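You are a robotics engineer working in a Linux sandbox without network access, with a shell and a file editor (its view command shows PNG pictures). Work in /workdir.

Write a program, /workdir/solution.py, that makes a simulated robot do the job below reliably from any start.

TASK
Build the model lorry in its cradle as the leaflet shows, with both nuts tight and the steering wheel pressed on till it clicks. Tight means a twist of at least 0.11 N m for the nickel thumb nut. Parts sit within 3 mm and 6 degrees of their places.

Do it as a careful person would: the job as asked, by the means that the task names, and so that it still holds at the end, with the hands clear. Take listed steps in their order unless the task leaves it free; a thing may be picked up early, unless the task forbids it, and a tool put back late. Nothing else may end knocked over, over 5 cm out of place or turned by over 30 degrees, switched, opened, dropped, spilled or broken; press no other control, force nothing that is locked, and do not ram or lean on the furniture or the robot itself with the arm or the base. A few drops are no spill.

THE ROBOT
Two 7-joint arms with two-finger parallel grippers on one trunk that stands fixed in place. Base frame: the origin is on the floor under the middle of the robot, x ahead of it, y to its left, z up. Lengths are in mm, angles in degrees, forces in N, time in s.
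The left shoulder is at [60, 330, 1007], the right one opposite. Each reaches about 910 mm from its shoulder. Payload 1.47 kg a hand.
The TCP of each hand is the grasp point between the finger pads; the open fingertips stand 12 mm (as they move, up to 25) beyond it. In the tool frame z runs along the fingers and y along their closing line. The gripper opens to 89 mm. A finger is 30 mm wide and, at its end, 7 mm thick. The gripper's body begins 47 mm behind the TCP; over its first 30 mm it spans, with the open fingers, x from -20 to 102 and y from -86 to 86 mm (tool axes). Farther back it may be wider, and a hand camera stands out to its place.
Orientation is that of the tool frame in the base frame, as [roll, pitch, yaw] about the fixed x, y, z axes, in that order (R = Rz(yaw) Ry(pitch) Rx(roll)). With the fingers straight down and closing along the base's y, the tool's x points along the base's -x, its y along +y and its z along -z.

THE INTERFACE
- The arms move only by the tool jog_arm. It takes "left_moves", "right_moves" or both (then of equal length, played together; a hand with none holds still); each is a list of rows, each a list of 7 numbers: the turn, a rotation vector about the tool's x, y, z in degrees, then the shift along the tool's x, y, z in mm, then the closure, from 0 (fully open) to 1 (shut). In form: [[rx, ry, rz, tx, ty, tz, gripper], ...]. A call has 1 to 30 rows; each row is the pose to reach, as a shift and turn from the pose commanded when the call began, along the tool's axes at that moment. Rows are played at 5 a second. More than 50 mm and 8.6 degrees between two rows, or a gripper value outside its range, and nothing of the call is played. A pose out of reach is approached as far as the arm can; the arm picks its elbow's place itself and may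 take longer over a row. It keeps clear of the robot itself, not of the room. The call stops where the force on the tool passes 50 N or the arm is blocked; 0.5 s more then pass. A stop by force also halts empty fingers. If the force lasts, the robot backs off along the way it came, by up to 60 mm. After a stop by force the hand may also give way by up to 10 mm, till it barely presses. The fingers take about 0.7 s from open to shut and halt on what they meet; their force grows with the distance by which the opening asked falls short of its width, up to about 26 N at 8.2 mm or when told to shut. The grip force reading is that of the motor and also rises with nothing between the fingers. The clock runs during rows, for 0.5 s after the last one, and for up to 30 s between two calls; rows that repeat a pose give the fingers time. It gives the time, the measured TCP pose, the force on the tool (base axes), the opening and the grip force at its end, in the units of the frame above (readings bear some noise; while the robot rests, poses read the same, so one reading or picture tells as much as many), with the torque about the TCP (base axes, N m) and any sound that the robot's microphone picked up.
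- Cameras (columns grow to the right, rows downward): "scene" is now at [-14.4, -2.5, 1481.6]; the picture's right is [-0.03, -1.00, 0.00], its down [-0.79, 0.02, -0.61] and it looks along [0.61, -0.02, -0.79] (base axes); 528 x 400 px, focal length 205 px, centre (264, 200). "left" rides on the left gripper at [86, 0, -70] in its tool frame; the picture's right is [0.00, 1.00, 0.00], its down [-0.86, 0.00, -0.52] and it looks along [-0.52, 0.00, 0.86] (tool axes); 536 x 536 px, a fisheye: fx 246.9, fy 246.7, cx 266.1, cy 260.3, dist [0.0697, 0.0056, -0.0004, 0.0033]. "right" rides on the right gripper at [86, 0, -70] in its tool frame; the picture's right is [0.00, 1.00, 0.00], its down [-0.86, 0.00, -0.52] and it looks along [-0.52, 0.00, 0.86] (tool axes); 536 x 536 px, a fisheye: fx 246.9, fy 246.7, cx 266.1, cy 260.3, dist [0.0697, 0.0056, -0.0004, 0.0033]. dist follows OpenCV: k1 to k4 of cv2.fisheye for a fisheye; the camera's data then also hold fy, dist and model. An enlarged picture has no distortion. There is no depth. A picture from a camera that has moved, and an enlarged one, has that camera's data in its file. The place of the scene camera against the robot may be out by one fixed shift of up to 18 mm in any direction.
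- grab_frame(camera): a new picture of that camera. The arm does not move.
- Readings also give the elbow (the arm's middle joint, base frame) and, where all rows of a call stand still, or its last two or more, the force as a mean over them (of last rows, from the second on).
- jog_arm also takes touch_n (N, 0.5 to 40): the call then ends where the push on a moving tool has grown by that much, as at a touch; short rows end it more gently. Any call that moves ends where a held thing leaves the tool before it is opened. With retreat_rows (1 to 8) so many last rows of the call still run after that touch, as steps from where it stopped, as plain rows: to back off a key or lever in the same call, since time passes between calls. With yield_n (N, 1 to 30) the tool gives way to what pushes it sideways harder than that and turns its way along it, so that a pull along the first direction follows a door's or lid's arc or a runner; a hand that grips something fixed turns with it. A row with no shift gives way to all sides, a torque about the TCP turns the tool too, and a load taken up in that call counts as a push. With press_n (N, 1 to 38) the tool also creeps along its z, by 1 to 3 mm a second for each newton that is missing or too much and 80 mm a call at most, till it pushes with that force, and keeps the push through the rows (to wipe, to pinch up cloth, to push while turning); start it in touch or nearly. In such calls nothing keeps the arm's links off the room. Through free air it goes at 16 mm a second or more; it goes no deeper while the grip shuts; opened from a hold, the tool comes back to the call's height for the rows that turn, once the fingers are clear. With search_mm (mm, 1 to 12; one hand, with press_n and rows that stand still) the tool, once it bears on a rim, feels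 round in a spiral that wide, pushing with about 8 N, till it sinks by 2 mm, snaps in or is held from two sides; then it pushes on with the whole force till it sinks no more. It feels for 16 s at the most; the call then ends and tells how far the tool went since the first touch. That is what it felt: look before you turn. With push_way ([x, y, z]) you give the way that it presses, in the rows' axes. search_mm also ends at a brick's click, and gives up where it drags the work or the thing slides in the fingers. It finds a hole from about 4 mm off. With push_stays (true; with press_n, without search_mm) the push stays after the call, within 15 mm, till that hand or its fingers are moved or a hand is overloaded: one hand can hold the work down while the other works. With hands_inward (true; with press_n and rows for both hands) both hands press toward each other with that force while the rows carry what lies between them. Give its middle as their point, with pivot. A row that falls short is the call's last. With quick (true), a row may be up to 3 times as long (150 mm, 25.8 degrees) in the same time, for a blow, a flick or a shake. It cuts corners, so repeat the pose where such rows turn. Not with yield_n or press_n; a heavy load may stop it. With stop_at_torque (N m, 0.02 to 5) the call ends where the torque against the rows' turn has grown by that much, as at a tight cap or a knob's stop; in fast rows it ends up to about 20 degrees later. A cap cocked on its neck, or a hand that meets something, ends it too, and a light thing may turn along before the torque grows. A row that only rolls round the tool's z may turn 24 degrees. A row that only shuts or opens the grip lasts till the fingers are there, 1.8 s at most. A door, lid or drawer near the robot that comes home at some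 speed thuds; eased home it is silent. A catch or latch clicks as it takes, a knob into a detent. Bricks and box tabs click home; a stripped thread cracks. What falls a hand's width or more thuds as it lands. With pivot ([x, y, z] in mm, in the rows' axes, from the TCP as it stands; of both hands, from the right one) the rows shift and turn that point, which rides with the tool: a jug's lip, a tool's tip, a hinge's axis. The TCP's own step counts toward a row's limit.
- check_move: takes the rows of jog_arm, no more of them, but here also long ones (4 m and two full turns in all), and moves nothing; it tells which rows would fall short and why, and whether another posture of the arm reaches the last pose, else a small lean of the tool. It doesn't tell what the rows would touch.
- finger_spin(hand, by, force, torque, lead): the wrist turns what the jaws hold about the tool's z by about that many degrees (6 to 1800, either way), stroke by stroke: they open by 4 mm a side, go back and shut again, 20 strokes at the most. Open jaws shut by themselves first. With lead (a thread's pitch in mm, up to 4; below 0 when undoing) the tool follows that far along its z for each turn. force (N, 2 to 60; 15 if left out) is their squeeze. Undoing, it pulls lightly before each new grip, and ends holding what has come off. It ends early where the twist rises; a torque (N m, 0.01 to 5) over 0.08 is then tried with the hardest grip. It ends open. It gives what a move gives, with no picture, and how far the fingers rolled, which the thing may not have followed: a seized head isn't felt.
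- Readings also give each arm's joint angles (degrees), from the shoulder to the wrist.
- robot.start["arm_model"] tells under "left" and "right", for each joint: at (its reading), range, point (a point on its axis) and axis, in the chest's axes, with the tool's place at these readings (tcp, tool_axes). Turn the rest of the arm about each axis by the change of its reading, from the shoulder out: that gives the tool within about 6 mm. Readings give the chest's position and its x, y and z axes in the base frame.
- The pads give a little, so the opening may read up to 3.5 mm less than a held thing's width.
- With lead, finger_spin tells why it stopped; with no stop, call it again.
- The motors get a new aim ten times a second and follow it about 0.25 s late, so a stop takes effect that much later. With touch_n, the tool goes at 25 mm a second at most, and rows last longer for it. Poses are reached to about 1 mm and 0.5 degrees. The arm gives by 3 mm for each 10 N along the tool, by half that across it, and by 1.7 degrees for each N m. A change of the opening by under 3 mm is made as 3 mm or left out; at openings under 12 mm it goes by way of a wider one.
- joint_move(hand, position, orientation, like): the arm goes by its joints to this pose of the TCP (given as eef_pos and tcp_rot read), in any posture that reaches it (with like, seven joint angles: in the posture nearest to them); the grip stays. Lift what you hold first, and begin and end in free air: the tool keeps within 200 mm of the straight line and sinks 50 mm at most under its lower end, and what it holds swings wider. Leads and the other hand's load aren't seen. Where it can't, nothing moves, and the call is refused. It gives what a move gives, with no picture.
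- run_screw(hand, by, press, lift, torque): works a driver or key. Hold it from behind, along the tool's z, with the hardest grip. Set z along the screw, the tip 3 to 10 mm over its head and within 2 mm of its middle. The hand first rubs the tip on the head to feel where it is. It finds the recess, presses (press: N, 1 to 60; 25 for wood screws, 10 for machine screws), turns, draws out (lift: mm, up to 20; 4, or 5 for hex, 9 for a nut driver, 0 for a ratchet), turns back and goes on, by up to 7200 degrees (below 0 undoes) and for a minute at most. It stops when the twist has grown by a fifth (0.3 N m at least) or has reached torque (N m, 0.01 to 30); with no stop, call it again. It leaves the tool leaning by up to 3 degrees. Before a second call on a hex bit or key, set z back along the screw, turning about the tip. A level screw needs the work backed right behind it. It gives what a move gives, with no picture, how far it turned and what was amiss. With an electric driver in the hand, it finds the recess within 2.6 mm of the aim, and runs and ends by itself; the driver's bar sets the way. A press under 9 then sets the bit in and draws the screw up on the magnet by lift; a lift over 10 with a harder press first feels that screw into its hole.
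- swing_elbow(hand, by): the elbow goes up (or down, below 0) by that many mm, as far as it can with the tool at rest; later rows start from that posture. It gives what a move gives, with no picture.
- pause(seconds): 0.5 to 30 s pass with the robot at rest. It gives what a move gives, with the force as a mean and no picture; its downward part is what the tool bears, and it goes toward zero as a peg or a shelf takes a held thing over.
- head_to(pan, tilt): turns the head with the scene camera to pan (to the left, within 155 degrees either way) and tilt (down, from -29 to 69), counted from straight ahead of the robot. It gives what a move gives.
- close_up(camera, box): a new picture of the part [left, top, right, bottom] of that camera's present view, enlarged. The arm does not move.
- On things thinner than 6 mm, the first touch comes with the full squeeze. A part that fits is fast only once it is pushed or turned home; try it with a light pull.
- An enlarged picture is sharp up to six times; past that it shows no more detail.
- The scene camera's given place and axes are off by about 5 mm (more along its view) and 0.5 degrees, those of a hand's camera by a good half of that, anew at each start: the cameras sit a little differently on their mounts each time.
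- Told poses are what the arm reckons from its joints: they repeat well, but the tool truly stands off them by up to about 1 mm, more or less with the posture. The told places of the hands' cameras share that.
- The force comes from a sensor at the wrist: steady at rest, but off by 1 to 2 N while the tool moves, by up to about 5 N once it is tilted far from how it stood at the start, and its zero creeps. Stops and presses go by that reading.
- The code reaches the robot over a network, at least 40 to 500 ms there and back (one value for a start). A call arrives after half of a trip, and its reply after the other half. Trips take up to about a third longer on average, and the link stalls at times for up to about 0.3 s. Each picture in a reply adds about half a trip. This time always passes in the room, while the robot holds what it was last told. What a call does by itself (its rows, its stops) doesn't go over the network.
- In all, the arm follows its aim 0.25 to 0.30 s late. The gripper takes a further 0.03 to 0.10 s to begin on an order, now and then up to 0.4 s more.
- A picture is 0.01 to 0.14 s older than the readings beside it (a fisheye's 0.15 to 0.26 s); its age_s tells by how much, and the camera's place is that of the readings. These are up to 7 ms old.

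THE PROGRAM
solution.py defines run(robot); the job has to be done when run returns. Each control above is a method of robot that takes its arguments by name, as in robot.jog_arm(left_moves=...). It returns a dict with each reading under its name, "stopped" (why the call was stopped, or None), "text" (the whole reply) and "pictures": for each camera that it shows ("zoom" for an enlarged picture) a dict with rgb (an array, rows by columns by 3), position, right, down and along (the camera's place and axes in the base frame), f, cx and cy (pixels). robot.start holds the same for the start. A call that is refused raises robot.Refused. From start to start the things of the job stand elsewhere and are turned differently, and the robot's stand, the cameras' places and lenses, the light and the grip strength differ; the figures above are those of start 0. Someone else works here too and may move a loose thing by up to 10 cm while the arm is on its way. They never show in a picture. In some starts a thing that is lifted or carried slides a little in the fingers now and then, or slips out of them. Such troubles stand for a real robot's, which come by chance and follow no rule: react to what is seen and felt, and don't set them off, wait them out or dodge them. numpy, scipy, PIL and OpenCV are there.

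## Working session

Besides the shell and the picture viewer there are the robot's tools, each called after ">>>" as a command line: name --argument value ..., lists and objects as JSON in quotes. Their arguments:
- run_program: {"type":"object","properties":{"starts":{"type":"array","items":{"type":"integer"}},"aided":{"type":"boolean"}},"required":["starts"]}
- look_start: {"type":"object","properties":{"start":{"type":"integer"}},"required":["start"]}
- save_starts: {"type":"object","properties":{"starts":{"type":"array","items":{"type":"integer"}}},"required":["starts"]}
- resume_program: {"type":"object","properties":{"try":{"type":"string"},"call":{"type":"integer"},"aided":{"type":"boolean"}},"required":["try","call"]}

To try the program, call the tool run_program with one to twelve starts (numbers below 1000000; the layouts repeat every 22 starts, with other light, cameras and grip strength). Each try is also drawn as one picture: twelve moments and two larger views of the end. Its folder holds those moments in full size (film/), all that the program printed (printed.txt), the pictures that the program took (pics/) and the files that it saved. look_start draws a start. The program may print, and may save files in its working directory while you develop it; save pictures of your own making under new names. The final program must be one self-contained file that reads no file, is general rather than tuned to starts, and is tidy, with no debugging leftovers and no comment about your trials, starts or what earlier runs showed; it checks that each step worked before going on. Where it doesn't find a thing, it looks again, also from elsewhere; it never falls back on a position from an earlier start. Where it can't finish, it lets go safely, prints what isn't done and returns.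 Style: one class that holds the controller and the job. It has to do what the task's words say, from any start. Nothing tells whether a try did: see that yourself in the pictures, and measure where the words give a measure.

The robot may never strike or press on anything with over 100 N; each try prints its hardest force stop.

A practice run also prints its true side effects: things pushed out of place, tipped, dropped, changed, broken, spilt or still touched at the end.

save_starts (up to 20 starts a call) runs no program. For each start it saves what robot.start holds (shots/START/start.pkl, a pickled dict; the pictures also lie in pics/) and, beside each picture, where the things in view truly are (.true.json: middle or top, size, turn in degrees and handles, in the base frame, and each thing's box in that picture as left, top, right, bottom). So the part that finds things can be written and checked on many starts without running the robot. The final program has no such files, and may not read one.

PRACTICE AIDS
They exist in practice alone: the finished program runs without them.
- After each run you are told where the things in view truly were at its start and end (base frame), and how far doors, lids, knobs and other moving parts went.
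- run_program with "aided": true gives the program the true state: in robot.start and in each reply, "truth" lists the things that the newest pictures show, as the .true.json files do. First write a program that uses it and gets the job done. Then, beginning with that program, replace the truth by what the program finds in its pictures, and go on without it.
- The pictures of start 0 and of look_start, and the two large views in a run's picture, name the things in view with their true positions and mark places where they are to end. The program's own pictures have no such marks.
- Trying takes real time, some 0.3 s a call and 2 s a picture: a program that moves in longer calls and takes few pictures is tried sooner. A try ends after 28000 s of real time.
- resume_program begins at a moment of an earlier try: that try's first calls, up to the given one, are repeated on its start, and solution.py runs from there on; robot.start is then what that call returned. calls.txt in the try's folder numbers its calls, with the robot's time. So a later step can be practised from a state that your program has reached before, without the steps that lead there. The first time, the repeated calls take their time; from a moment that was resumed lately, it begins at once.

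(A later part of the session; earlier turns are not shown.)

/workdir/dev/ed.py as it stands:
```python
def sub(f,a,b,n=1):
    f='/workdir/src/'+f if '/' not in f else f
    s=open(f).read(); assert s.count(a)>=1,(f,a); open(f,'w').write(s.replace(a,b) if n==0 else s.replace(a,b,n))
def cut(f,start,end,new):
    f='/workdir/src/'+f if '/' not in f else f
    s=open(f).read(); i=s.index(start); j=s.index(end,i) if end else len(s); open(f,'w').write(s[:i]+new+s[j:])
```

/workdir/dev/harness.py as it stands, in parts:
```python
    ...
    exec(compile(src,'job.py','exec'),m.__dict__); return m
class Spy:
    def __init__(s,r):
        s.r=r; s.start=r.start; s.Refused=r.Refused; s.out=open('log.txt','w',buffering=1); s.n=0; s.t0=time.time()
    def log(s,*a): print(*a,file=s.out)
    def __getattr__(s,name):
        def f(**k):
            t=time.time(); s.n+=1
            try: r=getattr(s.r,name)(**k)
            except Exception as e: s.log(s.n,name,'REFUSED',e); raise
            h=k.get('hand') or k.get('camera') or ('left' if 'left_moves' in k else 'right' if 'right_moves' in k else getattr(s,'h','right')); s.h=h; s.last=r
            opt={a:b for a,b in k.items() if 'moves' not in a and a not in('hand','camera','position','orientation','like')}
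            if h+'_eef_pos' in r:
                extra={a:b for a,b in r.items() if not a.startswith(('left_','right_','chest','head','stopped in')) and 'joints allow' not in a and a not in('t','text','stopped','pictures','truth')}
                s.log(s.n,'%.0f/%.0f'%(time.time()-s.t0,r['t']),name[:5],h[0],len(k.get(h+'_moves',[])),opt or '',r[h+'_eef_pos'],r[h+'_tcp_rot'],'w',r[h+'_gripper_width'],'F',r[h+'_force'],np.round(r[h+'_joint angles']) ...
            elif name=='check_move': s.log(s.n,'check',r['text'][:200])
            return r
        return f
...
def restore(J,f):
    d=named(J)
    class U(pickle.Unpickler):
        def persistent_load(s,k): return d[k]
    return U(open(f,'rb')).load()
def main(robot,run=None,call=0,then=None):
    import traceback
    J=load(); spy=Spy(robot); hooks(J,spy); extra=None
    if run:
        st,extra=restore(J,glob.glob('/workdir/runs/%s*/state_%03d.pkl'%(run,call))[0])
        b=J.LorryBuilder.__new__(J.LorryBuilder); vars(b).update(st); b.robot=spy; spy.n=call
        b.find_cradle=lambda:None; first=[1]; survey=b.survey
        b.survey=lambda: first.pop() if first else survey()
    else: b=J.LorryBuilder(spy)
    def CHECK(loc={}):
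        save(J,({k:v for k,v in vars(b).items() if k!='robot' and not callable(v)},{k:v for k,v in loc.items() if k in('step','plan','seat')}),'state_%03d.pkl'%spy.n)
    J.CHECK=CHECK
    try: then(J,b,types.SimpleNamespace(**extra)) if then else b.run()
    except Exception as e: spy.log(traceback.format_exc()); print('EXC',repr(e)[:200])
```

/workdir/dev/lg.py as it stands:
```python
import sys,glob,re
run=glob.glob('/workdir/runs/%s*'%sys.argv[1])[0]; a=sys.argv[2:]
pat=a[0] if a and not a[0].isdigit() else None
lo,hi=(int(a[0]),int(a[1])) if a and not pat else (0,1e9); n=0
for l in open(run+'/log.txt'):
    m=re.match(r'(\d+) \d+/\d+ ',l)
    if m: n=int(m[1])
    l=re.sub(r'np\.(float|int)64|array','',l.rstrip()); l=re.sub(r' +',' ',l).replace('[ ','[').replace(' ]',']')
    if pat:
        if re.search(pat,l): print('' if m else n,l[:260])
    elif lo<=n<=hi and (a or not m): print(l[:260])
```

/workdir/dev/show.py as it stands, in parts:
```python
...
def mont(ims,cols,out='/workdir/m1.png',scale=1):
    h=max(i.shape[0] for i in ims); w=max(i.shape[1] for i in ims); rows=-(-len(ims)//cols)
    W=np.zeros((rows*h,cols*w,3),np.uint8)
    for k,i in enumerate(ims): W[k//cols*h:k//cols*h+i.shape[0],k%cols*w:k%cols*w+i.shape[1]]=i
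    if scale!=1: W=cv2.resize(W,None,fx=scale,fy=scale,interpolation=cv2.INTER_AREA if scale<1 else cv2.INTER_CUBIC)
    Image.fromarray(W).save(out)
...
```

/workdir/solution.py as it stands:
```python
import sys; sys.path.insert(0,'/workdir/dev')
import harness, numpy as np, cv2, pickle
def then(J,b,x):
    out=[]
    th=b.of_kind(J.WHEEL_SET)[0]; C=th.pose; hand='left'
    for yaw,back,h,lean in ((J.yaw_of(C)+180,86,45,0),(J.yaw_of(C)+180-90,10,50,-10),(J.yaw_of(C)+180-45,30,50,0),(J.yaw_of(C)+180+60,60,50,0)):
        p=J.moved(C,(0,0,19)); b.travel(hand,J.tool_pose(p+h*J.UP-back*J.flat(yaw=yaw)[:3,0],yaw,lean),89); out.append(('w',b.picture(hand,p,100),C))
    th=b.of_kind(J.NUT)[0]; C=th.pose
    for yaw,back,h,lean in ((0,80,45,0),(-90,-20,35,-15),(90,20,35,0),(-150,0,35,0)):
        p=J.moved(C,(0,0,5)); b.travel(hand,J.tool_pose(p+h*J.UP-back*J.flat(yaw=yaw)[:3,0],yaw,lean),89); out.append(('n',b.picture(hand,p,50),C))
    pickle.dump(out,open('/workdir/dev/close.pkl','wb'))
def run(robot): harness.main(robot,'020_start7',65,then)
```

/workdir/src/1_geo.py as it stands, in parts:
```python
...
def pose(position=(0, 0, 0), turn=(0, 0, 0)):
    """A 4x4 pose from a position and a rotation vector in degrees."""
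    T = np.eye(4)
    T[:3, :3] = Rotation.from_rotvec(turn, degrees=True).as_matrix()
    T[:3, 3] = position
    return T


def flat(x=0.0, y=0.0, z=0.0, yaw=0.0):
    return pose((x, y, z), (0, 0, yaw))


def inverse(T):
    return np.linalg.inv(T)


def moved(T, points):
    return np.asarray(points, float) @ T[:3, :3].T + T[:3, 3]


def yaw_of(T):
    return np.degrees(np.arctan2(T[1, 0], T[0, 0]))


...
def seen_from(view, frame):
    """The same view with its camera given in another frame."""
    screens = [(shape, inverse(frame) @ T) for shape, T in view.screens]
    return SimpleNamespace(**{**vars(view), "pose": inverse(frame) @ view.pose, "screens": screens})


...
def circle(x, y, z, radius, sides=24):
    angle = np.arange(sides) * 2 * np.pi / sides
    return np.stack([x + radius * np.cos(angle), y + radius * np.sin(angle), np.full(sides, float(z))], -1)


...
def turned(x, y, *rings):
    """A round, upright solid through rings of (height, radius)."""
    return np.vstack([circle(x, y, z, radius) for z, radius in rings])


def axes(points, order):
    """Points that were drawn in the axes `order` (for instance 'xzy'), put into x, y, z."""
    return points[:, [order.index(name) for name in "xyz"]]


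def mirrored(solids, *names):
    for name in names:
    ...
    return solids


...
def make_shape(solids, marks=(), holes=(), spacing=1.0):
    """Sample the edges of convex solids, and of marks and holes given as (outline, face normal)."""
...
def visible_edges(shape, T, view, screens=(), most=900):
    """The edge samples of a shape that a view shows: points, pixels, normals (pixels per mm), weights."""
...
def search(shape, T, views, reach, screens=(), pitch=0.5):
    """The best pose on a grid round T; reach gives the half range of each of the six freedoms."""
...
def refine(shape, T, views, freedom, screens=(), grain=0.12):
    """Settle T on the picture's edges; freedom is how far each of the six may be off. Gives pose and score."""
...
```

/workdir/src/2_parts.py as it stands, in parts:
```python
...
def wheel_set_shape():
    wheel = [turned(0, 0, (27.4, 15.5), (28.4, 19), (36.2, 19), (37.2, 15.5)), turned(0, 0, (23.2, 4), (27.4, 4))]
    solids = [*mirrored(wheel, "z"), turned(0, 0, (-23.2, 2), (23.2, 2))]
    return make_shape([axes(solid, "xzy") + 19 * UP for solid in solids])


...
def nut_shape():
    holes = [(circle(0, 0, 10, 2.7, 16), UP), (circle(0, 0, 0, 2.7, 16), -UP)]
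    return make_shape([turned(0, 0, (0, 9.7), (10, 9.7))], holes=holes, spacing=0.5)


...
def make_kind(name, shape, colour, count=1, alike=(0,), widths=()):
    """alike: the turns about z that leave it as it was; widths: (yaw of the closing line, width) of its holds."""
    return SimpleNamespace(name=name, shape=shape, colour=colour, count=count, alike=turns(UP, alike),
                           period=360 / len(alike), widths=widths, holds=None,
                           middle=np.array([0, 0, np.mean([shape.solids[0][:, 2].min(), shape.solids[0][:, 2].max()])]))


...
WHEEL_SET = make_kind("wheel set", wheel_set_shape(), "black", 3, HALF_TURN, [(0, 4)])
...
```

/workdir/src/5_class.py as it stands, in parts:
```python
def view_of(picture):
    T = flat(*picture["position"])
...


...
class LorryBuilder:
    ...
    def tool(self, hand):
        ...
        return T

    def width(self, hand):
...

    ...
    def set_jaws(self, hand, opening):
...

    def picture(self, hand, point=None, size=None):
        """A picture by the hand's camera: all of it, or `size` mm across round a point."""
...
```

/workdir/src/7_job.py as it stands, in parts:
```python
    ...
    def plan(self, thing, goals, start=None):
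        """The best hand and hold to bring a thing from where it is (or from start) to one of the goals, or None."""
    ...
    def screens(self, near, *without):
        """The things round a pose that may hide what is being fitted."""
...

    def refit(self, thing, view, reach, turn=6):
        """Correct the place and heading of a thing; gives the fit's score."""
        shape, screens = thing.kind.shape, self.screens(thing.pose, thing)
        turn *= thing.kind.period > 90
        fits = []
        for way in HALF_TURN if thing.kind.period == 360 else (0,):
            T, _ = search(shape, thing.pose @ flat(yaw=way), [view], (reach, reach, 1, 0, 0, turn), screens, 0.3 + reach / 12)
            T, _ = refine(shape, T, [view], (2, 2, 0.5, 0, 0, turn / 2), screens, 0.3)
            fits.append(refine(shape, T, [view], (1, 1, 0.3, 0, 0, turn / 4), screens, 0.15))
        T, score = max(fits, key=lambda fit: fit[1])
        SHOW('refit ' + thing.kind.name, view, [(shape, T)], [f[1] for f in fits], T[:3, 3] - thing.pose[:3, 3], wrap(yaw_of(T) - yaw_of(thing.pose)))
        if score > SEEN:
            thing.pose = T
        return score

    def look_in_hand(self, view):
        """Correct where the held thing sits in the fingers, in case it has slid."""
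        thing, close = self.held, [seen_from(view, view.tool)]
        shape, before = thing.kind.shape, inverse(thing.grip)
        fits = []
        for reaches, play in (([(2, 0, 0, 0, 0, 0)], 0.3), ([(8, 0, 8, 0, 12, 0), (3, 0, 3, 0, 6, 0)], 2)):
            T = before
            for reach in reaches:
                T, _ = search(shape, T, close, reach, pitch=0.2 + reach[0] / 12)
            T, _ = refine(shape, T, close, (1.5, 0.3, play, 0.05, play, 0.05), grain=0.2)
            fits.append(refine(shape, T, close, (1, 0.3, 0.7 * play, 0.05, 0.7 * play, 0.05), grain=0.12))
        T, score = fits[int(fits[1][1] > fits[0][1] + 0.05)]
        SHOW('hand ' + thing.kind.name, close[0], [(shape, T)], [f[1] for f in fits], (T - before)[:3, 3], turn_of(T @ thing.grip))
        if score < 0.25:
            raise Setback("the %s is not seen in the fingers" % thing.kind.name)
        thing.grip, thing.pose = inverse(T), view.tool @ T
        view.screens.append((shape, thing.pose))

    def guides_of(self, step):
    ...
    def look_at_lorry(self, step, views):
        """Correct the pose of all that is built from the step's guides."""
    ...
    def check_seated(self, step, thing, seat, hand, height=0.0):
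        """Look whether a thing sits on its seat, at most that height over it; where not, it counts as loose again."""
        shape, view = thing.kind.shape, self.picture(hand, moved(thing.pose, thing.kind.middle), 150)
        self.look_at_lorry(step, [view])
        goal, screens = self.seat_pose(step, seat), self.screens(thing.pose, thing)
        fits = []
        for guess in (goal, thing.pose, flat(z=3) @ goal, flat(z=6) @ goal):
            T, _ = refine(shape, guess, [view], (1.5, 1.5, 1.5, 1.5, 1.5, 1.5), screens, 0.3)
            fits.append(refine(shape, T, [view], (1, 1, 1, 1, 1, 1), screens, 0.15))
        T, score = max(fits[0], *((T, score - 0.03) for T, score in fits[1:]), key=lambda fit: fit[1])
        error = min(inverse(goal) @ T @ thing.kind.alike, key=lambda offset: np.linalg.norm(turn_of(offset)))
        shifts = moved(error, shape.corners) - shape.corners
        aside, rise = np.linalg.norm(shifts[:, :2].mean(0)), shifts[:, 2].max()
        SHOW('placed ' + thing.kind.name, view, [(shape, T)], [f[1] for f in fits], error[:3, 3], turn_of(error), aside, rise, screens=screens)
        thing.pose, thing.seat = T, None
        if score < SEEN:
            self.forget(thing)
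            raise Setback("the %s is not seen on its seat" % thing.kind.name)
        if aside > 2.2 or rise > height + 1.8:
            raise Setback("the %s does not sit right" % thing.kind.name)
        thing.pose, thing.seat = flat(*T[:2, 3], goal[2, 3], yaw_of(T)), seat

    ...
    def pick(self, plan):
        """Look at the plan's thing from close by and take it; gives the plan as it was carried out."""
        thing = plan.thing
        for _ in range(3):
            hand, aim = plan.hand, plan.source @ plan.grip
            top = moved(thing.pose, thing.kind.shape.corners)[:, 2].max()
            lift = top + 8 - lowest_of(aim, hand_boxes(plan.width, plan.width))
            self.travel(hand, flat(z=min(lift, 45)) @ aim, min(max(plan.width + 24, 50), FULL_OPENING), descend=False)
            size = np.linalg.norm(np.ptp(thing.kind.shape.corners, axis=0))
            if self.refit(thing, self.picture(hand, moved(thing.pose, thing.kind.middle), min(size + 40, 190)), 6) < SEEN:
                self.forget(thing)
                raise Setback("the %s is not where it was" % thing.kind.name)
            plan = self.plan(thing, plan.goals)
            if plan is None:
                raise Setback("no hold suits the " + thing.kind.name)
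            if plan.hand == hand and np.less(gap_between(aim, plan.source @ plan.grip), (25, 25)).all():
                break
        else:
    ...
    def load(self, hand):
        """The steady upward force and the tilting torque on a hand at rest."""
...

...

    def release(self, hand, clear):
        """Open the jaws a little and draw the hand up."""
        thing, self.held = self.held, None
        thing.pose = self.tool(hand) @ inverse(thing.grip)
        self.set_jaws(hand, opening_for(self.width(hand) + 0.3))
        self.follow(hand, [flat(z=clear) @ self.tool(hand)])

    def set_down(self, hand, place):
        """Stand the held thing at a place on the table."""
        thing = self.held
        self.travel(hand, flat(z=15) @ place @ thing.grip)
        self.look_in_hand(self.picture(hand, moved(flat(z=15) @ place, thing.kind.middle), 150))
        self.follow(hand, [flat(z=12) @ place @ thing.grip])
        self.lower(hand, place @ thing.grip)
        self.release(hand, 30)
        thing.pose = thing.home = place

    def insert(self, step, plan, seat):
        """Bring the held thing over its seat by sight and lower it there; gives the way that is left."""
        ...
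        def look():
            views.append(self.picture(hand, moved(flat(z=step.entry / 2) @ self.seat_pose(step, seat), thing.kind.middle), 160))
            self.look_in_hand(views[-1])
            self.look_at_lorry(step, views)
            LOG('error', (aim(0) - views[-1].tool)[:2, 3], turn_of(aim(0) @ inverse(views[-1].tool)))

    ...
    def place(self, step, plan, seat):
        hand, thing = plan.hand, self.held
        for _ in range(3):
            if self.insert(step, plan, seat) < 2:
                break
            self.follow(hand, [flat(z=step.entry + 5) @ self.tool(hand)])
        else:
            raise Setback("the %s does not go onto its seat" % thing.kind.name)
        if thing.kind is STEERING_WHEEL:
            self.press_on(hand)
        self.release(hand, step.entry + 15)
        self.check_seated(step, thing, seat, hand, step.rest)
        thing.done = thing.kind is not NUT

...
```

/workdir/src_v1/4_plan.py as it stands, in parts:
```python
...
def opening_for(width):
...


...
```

```bash
cd /workdir && python3 dev/lg.py 021_start7 76 999 | grep jog | cut -c1-420; grep -n "out of" runs/021_start7/log.txt | cut -c1-600
```

```text
76 8/164 jog_a l 11 [359.1, 284.9, 809.4] [-179.7, 0.0, -97.7] w 88.8 F [-0.1, -0.2, -0.1] [74, -37, -72, 159, -51, 47, -52]
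78 9/166 jog_a l 2 [359.1, 284.9, 809.4] [-179.7, 0.0, -97.7] w 88.8 F [-0.2, -0.2, -0.2] [74, -37, -72, 159, -51, 47, -52]
79 10/171 jog_a l 19 [295.2, 247.4, 809.6] [-179.4, 0.1, 7.9] w 88.8 F [-0.3, -0.6, -0.1] [52, -33, -41, 170, -33, 41, 51]
81 11/173 jog_a l 2 [294.8, 247.3, 814.4] [-179.4, 0.1, 7.9] w 88.8 F [-0.2, 0.2, -0.2] [52, -34, -40, 170, -33, 42, 51]
82 12/177 jog_a l 14 [567.2, -18.3, 791.5] [-179.9, -0.1, 0.0] w 88.8 F [0.0, -0.3, 0.0] [59, 45, -32, 89, 27, 54, 19]
84 13/178 jog_a l 2 [566.9, -18.5, 798.4] [-179.9, -0.1, 0.0] w 88.8 F [-0.5, -0.2, 0.0] [59, 44, -32, 89, 27, 54, 19]
85 14/183 jog_a l 17 [641.3, -35.1, 797.1] [179.8, 14.9, -90.1] w 88.8 F [-0.3, -0.5, 0.2] [40, 77, -18, 22, 6, 90, -56] {'left hand out of reach, approached as far as the arm can': 'row 15 (row 15: the arm is stretched; short by 8.0 mm and 0.0 degrees)'}
15:85 14/183 jog_a l 17  [641.3, -35.1, 797.1] [179.8, 14.9, -90.1] w 88.8 F [-0.3, -0.5, 0.2] [40, 77, -18, 22, 6, 90, -56]  {'left hand out of reach, approached as far as the arm can': 'row 15 (row 15: the arm is stretched; short by 8.0 mm and 0.0 degrees)'}
```

```bash
cd /workdir && sed -i "s/th=b.of_kind(J.NUT)\[0\]; C=th.pose/th=b.of_kind(J.NUT)[1]; C=th.pose; hand='right'/" solution.py
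```

```text
(no output)
```

>>> resume_program --try "020_start7" --call 65

```text
start 7: the program ran to its end; ended at 204 s after 28 calls; force stops 0; side effects: none; picture: runs/022_start7/film.png
truly, at the start (base frame, mm): wheel set middle [353.0, 255.0, 759.0], turned 128.0 degrees; wheel set middle [306.0, 188.0, 759.0], turned -129.0 degrees; wheel set middle [491.0, 334.0, 759.0], turned -63.0 degrees; lorry chassis middle [518.0, 41.0, 767.0], turned -46.0 degrees; brass radiator middle [495.0, 127.0, 757.0], turned -135.0 degrees; teal bonnet middle [455.0, 189.0, 755.0], turned -41.0 degrees; red seat middle [395.0, 165.0, 753.0], turned -96.0 degrees; cream cab middle [623.0, 307.0, 769.0], turned -172.0 degrees; teal cab roof middle [769.0, 189.0, 747.0], turned -52.0 degrees; load bed middle [698.0, -134.0, 753.0], turned -8.0 degrees; side board middle [789.0, -1.0, 758.0], turned -44.0 degrees; side board middle [814.0, 25.0, 758.0], turned -44.0 degrees; end board middle [839.0, 51.0, 758.0], turned -44.0 degrees; end board middle [863.0, 77.0, 758.0], turned -44.0 degrees; steering wheel middle [528.0, 222.0, 744.0], turned -168.0 degrees; nickel thumb nut middle [529.0, -57.0, 745.0], turned 92.0 degrees
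truly, at the end (base frame, mm): wheel set middle [353.0, 255.0, 759.0], turned 128.0 degrees; wheel set middle [306.0, 188.0, 759.0], turned -129.0 degrees; wheel set middle [491.0, 334.0, 759.0], turned -63.0 degrees; lorry chassis middle [518.0, 41.0, 767.0], turned -46.0 degrees; brass radiator middle [495.0, 127.0, 757.0], turned -135.0 degrees; teal bonnet middle [455.0, 189.0, 755.0], turned -41.0 degrees; red seat middle [395.0, 165.0, 753.0], turned -96.0 degrees; cream cab middle [623.0, 307.0, 769.0], turned -172.0 degrees; teal cab roof middle [769.0, 189.0, 747.0], turned -52.0 degrees; load bed middle [698.0, -134.0, 753.0], turned -8.0 degrees; side board middle [789.0, -1.0, 758.0], turned -44.0 degrees; side board middle [814.0, 25.0, 758.0], turned -44.0 degrees; steering wheel middle [528.0, 222.0, 744.0], turned -168.0 degrees; nickel thumb nut middle [529.0, -57.0, 745.0], turned 92.0 degrees; nickel thumb nut middle [645.0, -19.0, 745.0], turned -121.0 degrees; board holder middle [826.0, 38.0, 746.0], turned -44.0 degrees
EXC Setback('the right arm was stopped on its way')
```

```bash
cd /workdir && python3 -c "
import pickle,cv2,numpy as np,sys
sys.path.insert(0,'dev'); from show import mont
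d=pickle.load(open('dev/close.pkl','rb')); mont([(255*(v.rgb/255)**.7).astype(np.uint8) for _,v,_ in d],4,scale=.7)"
```

```text
Traceback (most recent call last):
  File "<string>", line 4, in <module>
    d=pickle.load(open('dev/close.pkl','rb')); mont([(255*(v.rgb/255)**.7).astype(np.uint8) for _,v,_ in d],4,scale=.7)
                  ~~~~^^^^^^^^^^^^^^^^^^^^^^
FileNotFoundError: [Errno 2] No such file or directory: 'dev/close.pkl'
```

View /workdir/m1.png

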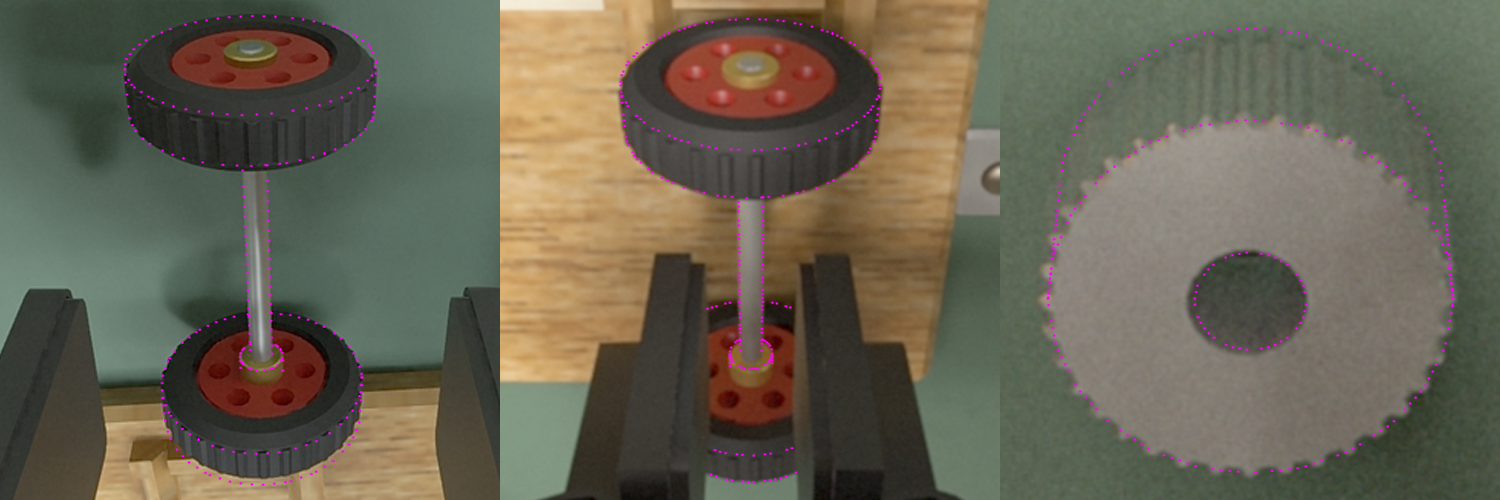

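```bash
cd /workdir && ls runs/022_start7/pics | tail -14 | tr '\n' ' '; cat > /tmp/a.py <<'E'
import pickle,cv2,numpy as np,sys,json,glob
sys.path.insert(0,'dev'); from show import mont; import harness; J=harness.load()
st,_=harness.restore(J,'runs/020_start7/state_065.pkl'); out=[]
fs=sorted(glob.glob('runs/022_start7/pics/*zoom*.png'))[-7:]
for i,f in enumerate(fs):
    d=json.load(open(f[:-4]+'.json')); d['rgb']=cv2.imread(f)[...,::-1].copy(); v=J.view_of(d); w=i<4
    v.pose=v.pose@st['mount_error']['left' if w else 'right']
    th=[t for t in st['things'] if t.kind is (J.WHEEL_SET if w else J.NUT)][0 if w else 1]
    out.append(('w' if w else 'n',v,th.pose))
pickle.dump(out,open('dev/close.pkl','wb')); mont([(255*(v.rgb/255)**.7).astype(np.uint8) for _,v,_ in out],4,scale=.7)
E
python3 /tmp/a.py
```

```text
094_zoom.json 094_zoom.png 098_zoom.json 098_zoom.png 102_zoom.json 102_zoom.png 105_zoom.json 105_zoom.png 111_zoom.json 111_zoom.png 115_zoom.json 115_zoom.png 118_zoom.json 118_zoom.png 
```

View /workdir/m1.png

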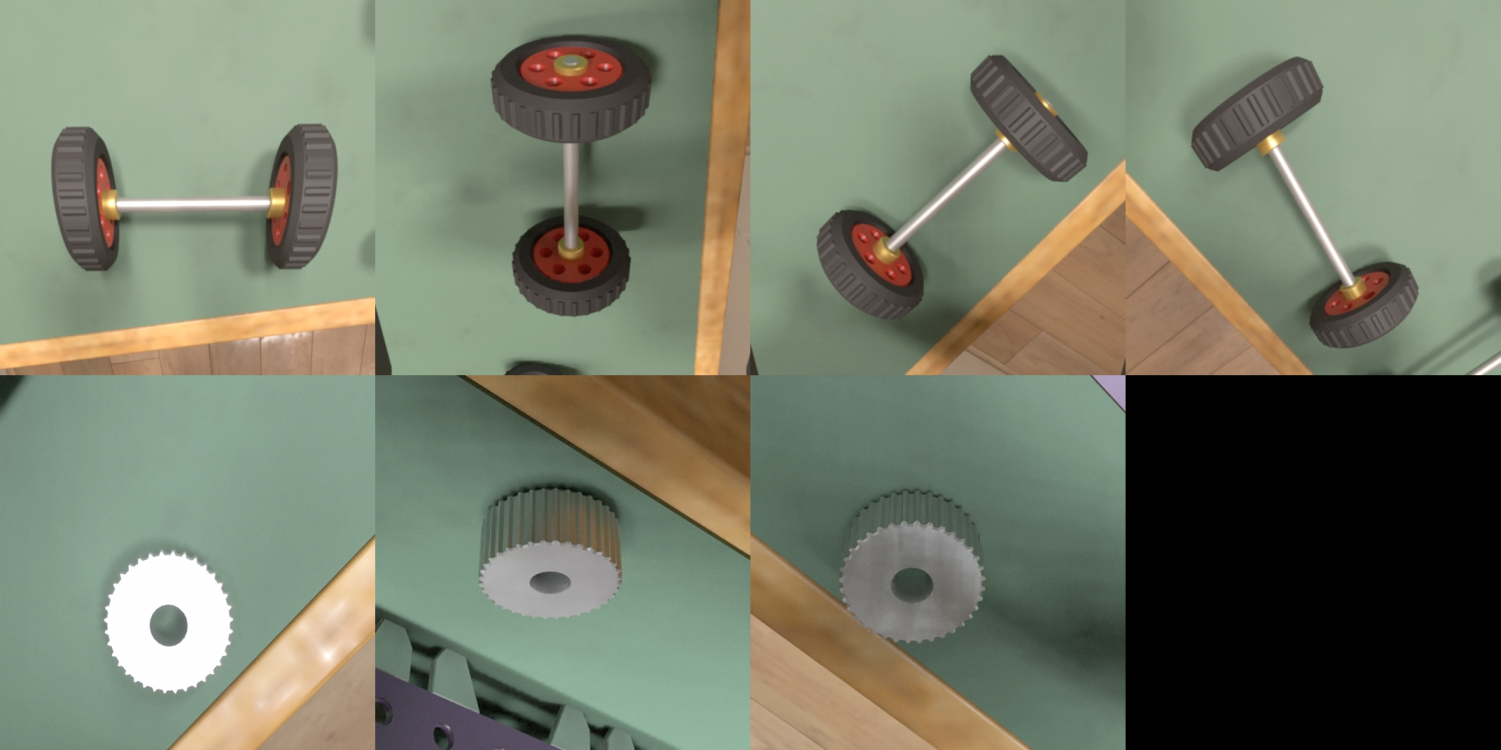

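```bash
cd /workdir && cat > /tmp/a.py <<'E'
import pickle,cv2,numpy as np,sys,json,glob
sys.path.insert(0,'dev'); from show import mont; import harness; J=harness.load(); globals().update({k:v for k,v in vars(J).items() if not k.startswith('__')})
d=pickle.load(open('dev/close.pkl','rb'))
def wheel(p):
    w=[turned(0,0,(p['y0'],p['rs']),(p['y0']+p['c'],p['R']),(p['y3']-p['c'],p['R']),(p['y3'],p['rs'])),turned(0,0,(p['yc'],p['rc']),(p['y0'],p['rc'])),turned(0,0,(p['y3'],p['rc']),(p['yb'],p['rc']))]
    sol=[*mirrored(w,'z'),turned(0,0,(-p['yc'],2),(p['yc'],2))]
    marks=[(axes(circle(0,0,s*y,p['rh']),'xzy')+19*UP,s*n*LEFT) for s in(-1,1) for y,n in((p['y3'],1),(p['y0'],-1))]
    return make_shape([axes(s,'xzy')+19*UP for s in sol],marks=marks)
P=dict(y0=27,y3=37,c=1.8,rs=16,R=18.7,yc=23,rc=4,yb=37.8,rh=12.2)
vs=[v for k,v,_ in d if k=='w']; T=d[0][2]
sh=wheel(P); T,_=search(sh,T,vs,(3,3,3,0,0,2))
for g in (.3,.15): T,s=refine(sh,T,vs,(2,2,2,0,0,1),grain=g)
print(s,T[:3,3]); Ts=[T]*4
def score(P):
    sh=wheel(P); return np.mean([refine(sh,T,[v],(.3,.3,.15,0,0,.3),grain=.07)[1] for v in vs])
for step in (.4,.2,.1):
    best=score(P)
    for k in P:
        for dd in (step,-step):
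            ok=False
            while (s:=score({**P,k:P[k]+dd}))>best: best=s; P[k]+=dd; ok=True
            if ok: break
    T,s=refine(wheel(P),T,vs,(2,2,2,0,0,1),grain=.1)
    print(round(best,3),{k:round(v,2) for k,v in P.items()},T[:3,3],flush=True)
ims=[]
for v in vs[:2]:
    T1,_=refine(wheel(P),T,[v],(.3,.3,.15,0,0,.3),grain=.07)
    im=cv2.resize((255*(v.rgb/255)**.7).astype(np.uint8),None,fx=1.4,fy=1.4,interpolation=cv2.INTER_CUBIC)
    for u in visible_edges(wheel(P),T1,v,(),400).pixels: cv2.circle(im,tuple(np.round(((u+.5)*1.4-.5)*8).astype(int)),5,(255,0,255),-1,cv2.LINE_AA,3)
    ims.append(im)
mont(ims,2)
def nut(p): return make_shape([turned(0,0,(0,p['r']),(p['h'],p['r']))],holes=[(circle(0,0,p['h'],p['rh'],16),UP)],spacing=.5)
P=dict(r=9.6,h=10,rh=2.9); vs=[v for k,v,_ in d if k=='n']; T=d[-1][2]; T,_=search(nut(P),T,vs,(3,3,3,0,0,0))
for step in (.2,.1,.05):
    f=lambda P: refine(nut(P),T,vs,(1,1,1,0,0,0),grain=.15)[1]; best=f(P)
    for k in P:
        for dd in (step,-step):
            while (s:=f({**P,k:P[k]+dd}))>best: best=s; P[k]+=dd
    T,s=refine(nut(P),T,vs,(1,1,1,0,0,0),grain=.15); print(s,P,T[:3,3])
E
python3 /tmp/a.py
```

```text
0.49886864248056534 [352.75 255.73 739.77]Traceback (most recent call last):
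  File "/tmp/a.py", line 21, in <module>
    while (s:=score({**P,k:P[k]+dd}))>best: best=s; P[k]+=dd; ok=True
              ~~~~~^^^^^^^^^^^^^^^^^
  File "/tmp/a.py", line 15, in score
    sh=wheel(P); return np.mean([refine(sh,T,[v],(.3,.3,.15,0,0,.3),grain=.07)[1] for v in vs])
  File "/tmp/a.py", line 8, in wheel
    return make_shape([axes(s,'xzy')+19*UP for s in sol],marks=marks)
  File "job.py", line 132, in make_shape
    hull = ConvexHull(solid)
  File "scipy/spatial/_qhull.pyx", line 2492, in scipy.spatial._qhull.ConvexHull.__init__
  File "scipy/spatial/_qhull.pyx", line 356, in scipy.spatial._qhull._Qhull.__init__
scipy.spatial._qhull.QhullError: QH6154 Qhull precision error: Initial simplex is flat (facet 1 is coplanar with the interior point)

While executing:  | qhull i Qt
Options selected for Qhull 2020.2.r 2020/08/31:
  run-id 908656409  incidence  Qtriangulate  _pre-merge  _zero-centrum
  _max-width  8  Error-roundoff 5.1e-14  _one-merge 3.6e-13
  _near-inside 1.8e-12  Visible-distance 1e-13  U-max-coplanar 1e-13
  Width-outside 2.1e-13  _wide-facet 6.2e-13  _maxoutside 4.1e-13

The input to qhull appears to be less than 3 dimensional, or a
computation has overflowed.

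Qhull could not construct a clearly convex simplex from points:
- p6(v4): 2.4e-16    37    23
- p18(v3): -7.3e-16    37    15
- p0(v2):     4    37    19
- p12(v1):    -4    37    19

The center point is coplanar with a facet, or a vertex is coplanar
with a neighboring facet.  The maximum round off error for
computing distances is 5.1e-14.  The center point, facets and distances
to the center point are as follows:

center point -1.11e-16       37       19

facet p18 p0 p12 distance=    0
facet p6 p0 p12 distance=    0
facet p6 p18 p12 distance=    0
facet p6 p18 p0 distance=    0

These points either have a maximum or minimum x-coordinate, or
they maximize the determinant for k coordinates.  Trial points
are first selected from points that maximize a coordinate.

The min and max coordinates for each dimension are:
  0:        -4         4  difference=    8
  1:        37        37  difference=    0
  2:        15        23  difference=    8

If the input should be full dimensional, you have several options that
may determine an initial simplex:
  - use 'QJ'  to joggle the input and make it full dimensional
  - use 'QbB' to scale the points to the unit cube
  - use 'QR0' to randomly rotate the input for different maximum points
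  - use 'Qs'  to search all points for the initial simplex
  - use 'En'  to specify a maximum roundoff error less than 5.1e-14.
  - trace execution with 'T3' to see the determinant for each point.

If the input is lower dimensional:
  - use 'QJ' to joggle the input and make it full dimensional
  - use 'Qbk:0Bk:0' to delete coordinate k from the input.  You should
    pick the coordinate with the least range.  The hull will have the
    correct topology.
  - determine the flat containing the points, rotate the points
    into a coordinate plane, and delete the other coordinates.
  - add one or more points to make the input full dimensional.
```

View /workdir/m1.png

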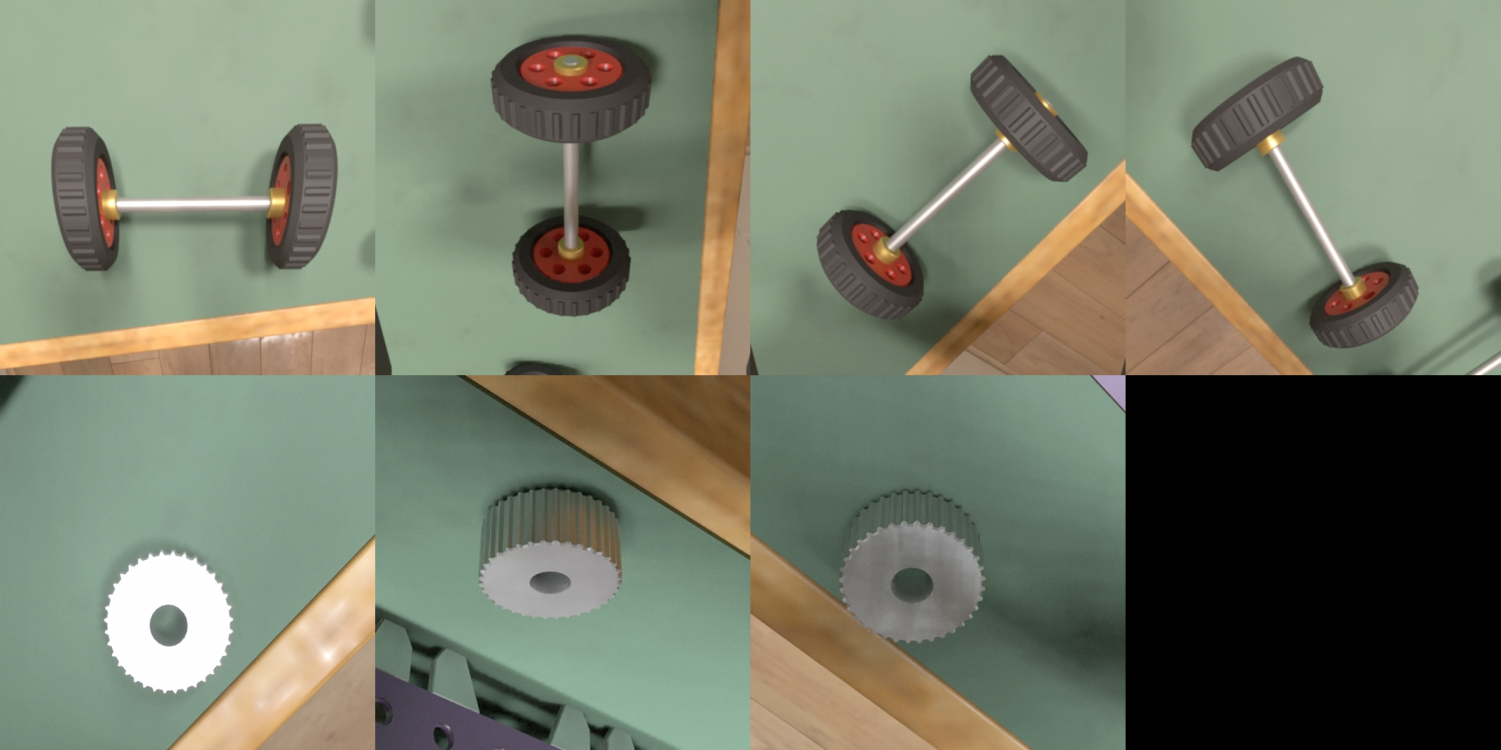

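```bash
cd /workdir && sed -i "s/turned(0,0,(p\['y3'\],p\['rc'\]),(p\['yb'\],p\['rc'\]))/turned(0,0,(p['y3']-1,p['rc']),(p['y3']+1,p['rc']))/; s/,yb=37.8//" /tmp/a.py && python3 /tmp/a.py 2>&1 | tail -8 | cut -c1-200
```

```text
0.498078748130056 [352.74 255.73 739.78]
0.401 {'y0': 26.6, 'y3': 37, 'c': 1.8, 'rs': 16.4, 'R': 18.7, 'yc': 23, 'rc': 4, 'rh': 12.2} [352.8  255.7  740.17]
0.461 {'y0': 26.0, 'y3': 37, 'c': 2.2, 'rs': 16.4, 'R': 18.9, 'yc': 23, 'rc': 4, 'rh': 11.8} [352.77 255.71 740.1 ]
0.493 {'y0': 26.0, 'y3': 36.9, 'c': 2.3, 'rs': 16.5, 'R': 18.8, 'yc': 23, 'rc': 4, 'rh': 11.5} [352.77 255.71 740.1 ]
0.6513993437659258 {'r': 9.6, 'h': 9.600000000000001, 'rh': 2.9} [528.38 -57.11 740.65]
0.6617602522532481 {'r': 9.7, 'h': 9.400000000000002, 'rh': 2.8} [528.41 -57.11 740.78]
0.6609432606615254 {'r': 9.7, 'h': 9.450000000000003, 'rh': 2.8} [528.41 -57.1  740.74]
```

View /workdir/m1.png

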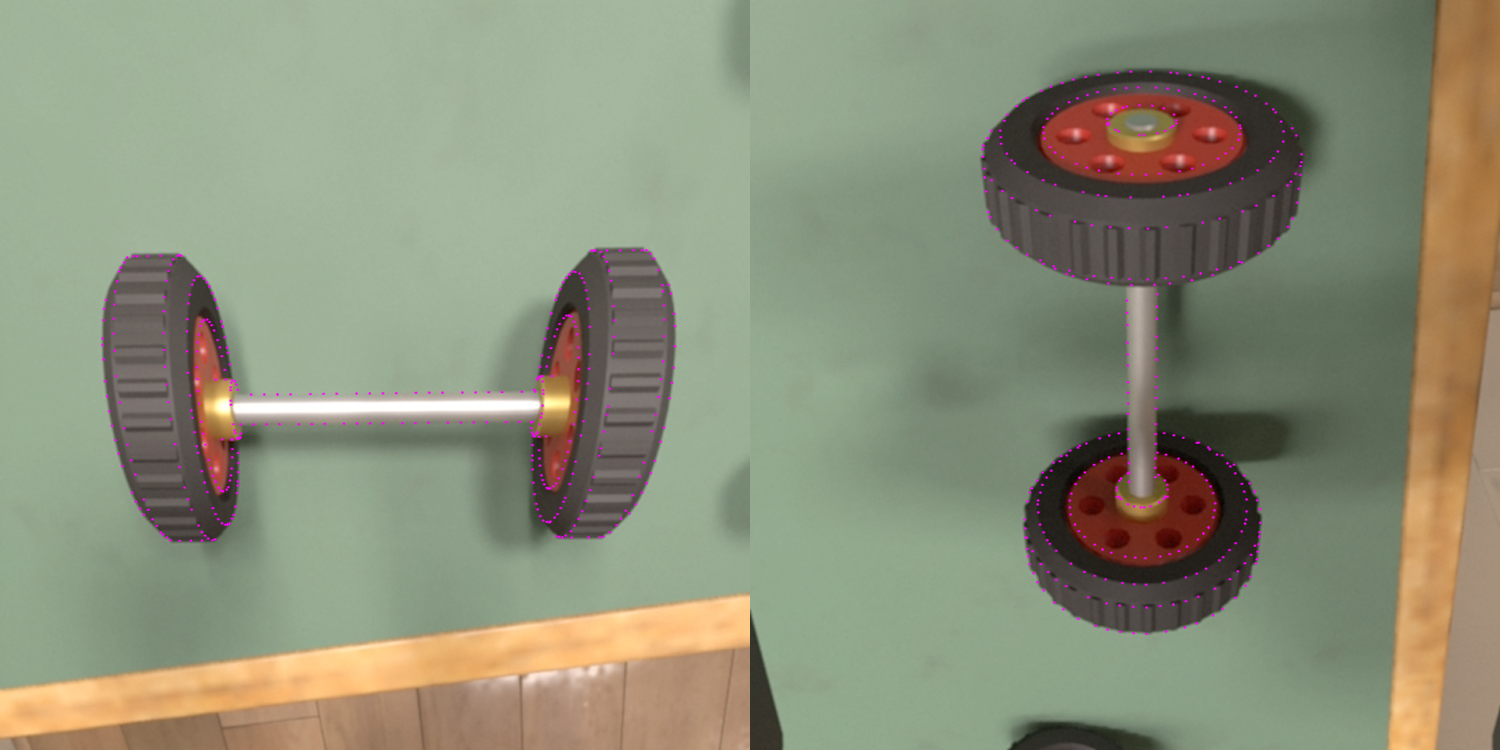

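```bash
cd /workdir && python3 - <<'E'
import sys; sys.path.insert(0,'dev')
from ed import sub,cut
cut('2_parts.py','    wheel = [turned(0, 0, (27.4','    return make_shape([axes(solid','''    wheel = [turned(0, 0, (26, 16.5), (28.3, 18.85), (34.7, 18.85), (37, 16.5)), turned(0, 0, (23, 4), (26, 4))]
    solids = [*mirrored(wheel, "z"), turned(0, 0, (-23, 2), (23, 2))]
''')
sub('2_parts.py','holes = [(circle(0, 0, 10, 2.7, 16), UP), (circle(0, 0, 0, 2.7, 16), -UP)]','holes = [(circle(0, 0, 10, 2.85, 16), UP), (circle(0, 0, 0, 2.85, 16), -UP)]')
E
cat > /tmp/a.py <<'E'
import pickle,cv2,numpy as np,sys,json,glob
sys.path.insert(0,'dev'); import harness; J=harness.load(); globals().update({k:v for k,v in vars(J).items() if not k.startswith('__')})
sh=WHEEL_SET.shape
for f in sorted(glob.glob('runs/020_start[79]/dbg/*placed_wheel*.pkl')+glob.glob('runs/020_start[8]/dbg/*hand_wheel*.pkl')):
    v,(T0,)=pickle.load(open(f,'rb')); hand='hand' in f
    T=T0 if hand else flat(*T0[:2,3],750.3,yaw_of(T0))
    if hand: T,_=search(sh,T,[v],(4,0,4,0,4,0),pitch=.5)
    fr=(1.5,.3,2,.05,2,.05) if hand else (1.5,)*6
    T,_=refine(sh,T,[v],fr,grain=.3); T,s=refine(sh,T,[v],fr,grain=.15)
    print(f[9:],round(s,2),moved(T,(0,0,19)),np.round(np.degrees(np.arcsin(T[2,1])),2))
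E
python3 /tmp/a.py; python3 dev/lg.py 020_start8 'plan wheel' | cut -c1-120 | head -14
```

```text
start7/dbg/087_placed_wheel_set.pkl 0.62 [580.32 173.38 770.64] -3.34
start7/dbg/107_placed_wheel_set.pkl 0.72 [646.23 107.12 768.78] -0.06
start7/dbg/125_placed_wheel_set.pkl 0.72 [675.85  78.28 769.76] 2.25
start7/dbg/145_placed_wheel_set.pkl 0.64 [580.09 173.65 770.58] -3.45
start7/dbg/167_placed_wheel_set.pkl 0.61 [579.19 174.89 768.92] -0.42
start8/dbg/080_hand_wheel_set.pkl 0.61 [-0.78  0.03 18.92] 0.19
start8/dbg/083_hand_wheel_set.pkl 0.58 [-0.67  0.04 18.81] 0.04
start8/dbg/104_hand_wheel_set.pkl 0.59 [-0.31  0.27 19.85] 1.25
start8/dbg/145_hand_wheel_set.pkl 0.57 [ 0.6   0.22 16.3 ] -7.27
start8/dbg/148_hand_wheel_set.pkl 0.61 [-0.33  0.15 14.66] -6.06
start8/dbg/150_hand_wheel_set.pkl 0.57 [-0.4   0.22 14.8 ] -6.07
start8/dbg/152_hand_wheel_set.pkl 0.6 [-0.41  0.26 14.79] -5.96
start8/dbg/271_hand_wheel_set.pkl 0.65 [ 3.6   0.17 13.6 ] -0.67
start8/dbg/274_hand_wheel_set.pkl 0.64 [ 3.51  0.29 13.84] -0.63
start9/dbg/086_placed_wheel_set.pkl 0.73 [ 432.52 -286.62  770.32] -3.37
start9/dbg/105_placed_wheel_set.pkl 0.71 [ 433.24 -381.36  768.38] -0.32
start9/dbg/125_placed_wheel_set.pkl 0.7 [ 433.25 -423.78  768.62] -0.48
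start9/dbg/147_placed_wheel_set.pkl 0.7 [ 432.92 -287.53  768.42] -0.34
70 plan wheel set ('left', 'c3.7 w4', 'tip', ([0. , 0. , 12.24]), ([-90., -0., 0.]), 'goal 0 room 20.0')
70 plan wheel set ('left', 'c2.4 w4', 'tip', ([0. , 0. , 12.24]), ([-90., -0., 0.]), 'goal 0 room 11.9')
70 plan wheel set ('right', 'c2.0 w4', 'tip', ([-0. , 0. , 12.24]), ([90., -0., 0.]), 'goal 0 room 20.0')
72 plan wheel set ('right', 'c1.9 w4', 'tip', ([-0. , 0. , 12.24]), ([90., -0., 0.]), 'goal 0 room 20.0')
91 plan wheel set ('left', 'c3.7 w4', 'tip', ([0. , 0. , 12.24]), ([-90., -0., 0.]), 'goal 0 room 20.0')
91 plan wheel set ('left', 'c2.4 w4', 'tip', ([0. , 0. , 12.24]), ([-90., -0., 0.]), 'goal 0 room 11.9')
96 plan wheel set ('left', 'c1.9 w4', 'tip', ([0. , 0. , 12.24]), ([-90., -0., 0.]), 'goal 0 room 11.1')
134 plan wheel set ('left', 'c3.3 w4', 'tip', ([0. , 0. , 12.24]), ([-90., -0., 0.]), 'goal 0 room 20.0')
137 plan wheel set ('left', 'c3.1 w4', 'tip', ([-0. , 0. , 12.24]), ([90., -0., 0.]), 'goal 0 room 20.0')
190 plan wheel set ('left', 'c2.2 w4', 'tip', ([0. , 0. , 12.24]), ([-90., -0., 0.]), 'goal 1 room 9.8')
193 plan wheel set ('left', 'c2.3 w4', 'tip', ([0. , 0. , 12.24]), ([-90., -0., 0.]), 'goal 0 room 8.9')
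225 plan wheel set ('left', 'c2.3 w4', 'tip', ([0. , 0. , 12.24]), ([-90., -0., 0.]), 'goal 1 room 8.9')
228 plan wheel set ('left', 'c2.3 w4', 'tip', ([-0. , 0. , 12.24]), ([90., -0., 0.]), 'goal 0 room 8.3')
260 plan wheel set ('left', 'c2.4 w4', 'tip', ([0. , 0. , 12.24]), ([-90., -0., 0.]), 'goal 1 room 8.3')
```

```bash
cd /workdir && python3 - <<'E'
import sys; sys.path.insert(0,'dev')
from ed import sub,cut
sub('2_parts.py','period=360 / len(alike), widths=widths, holds=None,','period=360 / len(alike), widths=widths, holds=None, size=np.linalg.norm(np.ptp(shape.corners, axis=0)),')
sub('7_job.py','''            size = np.linalg.norm(np.ptp(thing.kind.shape.corners, axis=0))
            if self.refit(thing, self.picture(hand, moved(thing.pose, thing.kind.middle), min(size + 40, 190)), 6) < SEEN:''','''            if self.refit(thing, self.portrait(hand, thing), 6) < SEEN:''')
sub('7_job.py','''    def refit(self''','''    def portrait(self, hand, thing):
        return self.picture(hand, moved(thing.pose, thing.kind.middle), min(thing.kind.size + 35, 190))

    def refit(self''')
sub('7_job.py','''    def look_in_hand(self, view):
        """Correct where the held thing sits in the fingers, in case it has slid."""
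        thing, close = self.held, [seen_from(view, view.tool)]
''','''    def look_in_hand(self, hand, view=None):
        """Correct where the held thing sits in the fingers, in case it has slid; a small one gets its own picture."""
        thing = self.held
        thing.pose = self.tool(hand) @ inverse(thing.grip)
        if view is None or thing.kind.size < 35:
            view = self.portrait(hand, thing)
        close = [seen_from(view, view.tool)]
''')
sub('7_job.py','''        view.screens.append((shape, thing.pose))
''','')
sub('7_job.py','''            self.look_in_hand(views[-1])
''','''            self.look_in_hand(hand, views[-1])
            views[-1].screens.append((thing.kind.shape, thing.pose))
''')
sub('7_job.py','self.look_in_hand(self.picture(hand, moved(flat(z=15) @ place, thing.kind.middle), 150))','self.look_in_hand(hand)')
sub('7_job.py','''        self.look_at_lorry(step, [view])
        goal,''','''        self.look_at_lorry(step, [view])
        if thing.kind.size < 35:
            view = self.portrait(hand, thing)
        goal,''')
sub('7_job.py','self.set_jaws(hand, opening_for(self.width(hand) + 0.3))','self.set_jaws(hand, opening_for(width))')
sub('7_job.py','def release(self, hand, clear):','def release(self, hand, width, clear):')
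sub('7_job.py','self.release(hand, 30)','self.release(hand, self.width(hand), 30)')
sub('7_job.py','self.release(hand, step.entry + 15)','self.release(hand, plan.width, step.entry + 15)')
sub('/workdir/dev/harness.py',"            elif name=='check_move'","""            if getattr(s,'b',None) is not None and s.b.held is not None and r.get('pictures') and r.get('truth'):
                Ti=np.linalg.inv(s.b.tool(h)); c=[(Ti@np.r_[t['centre'],1],t) for t in r['truth'] if s.b.held.kind.name in t['name'] and 'centre' in t]
                if c: p,t=min(c,key=lambda x:np.linalg.norm(x[0])); s.log('   truth in hand',p[:3],'tilt',t.get('tilt'))
            elif name=='check_move'""")
sub('/workdir/dev/harness.py',"    J.CHECK=CHECK\n","    J.CHECK=CHECK; spy.b=b\n")
sub('/workdir/dev/harness.py',"class Spy:\n","class Spy:\n    b=None\n")
E
cat > solution.py <<'E'
import sys; sys.path.insert(0,'/workdir/dev')
import harness
def run(robot): harness.main(robot)
E
```

```text
(no output)
```

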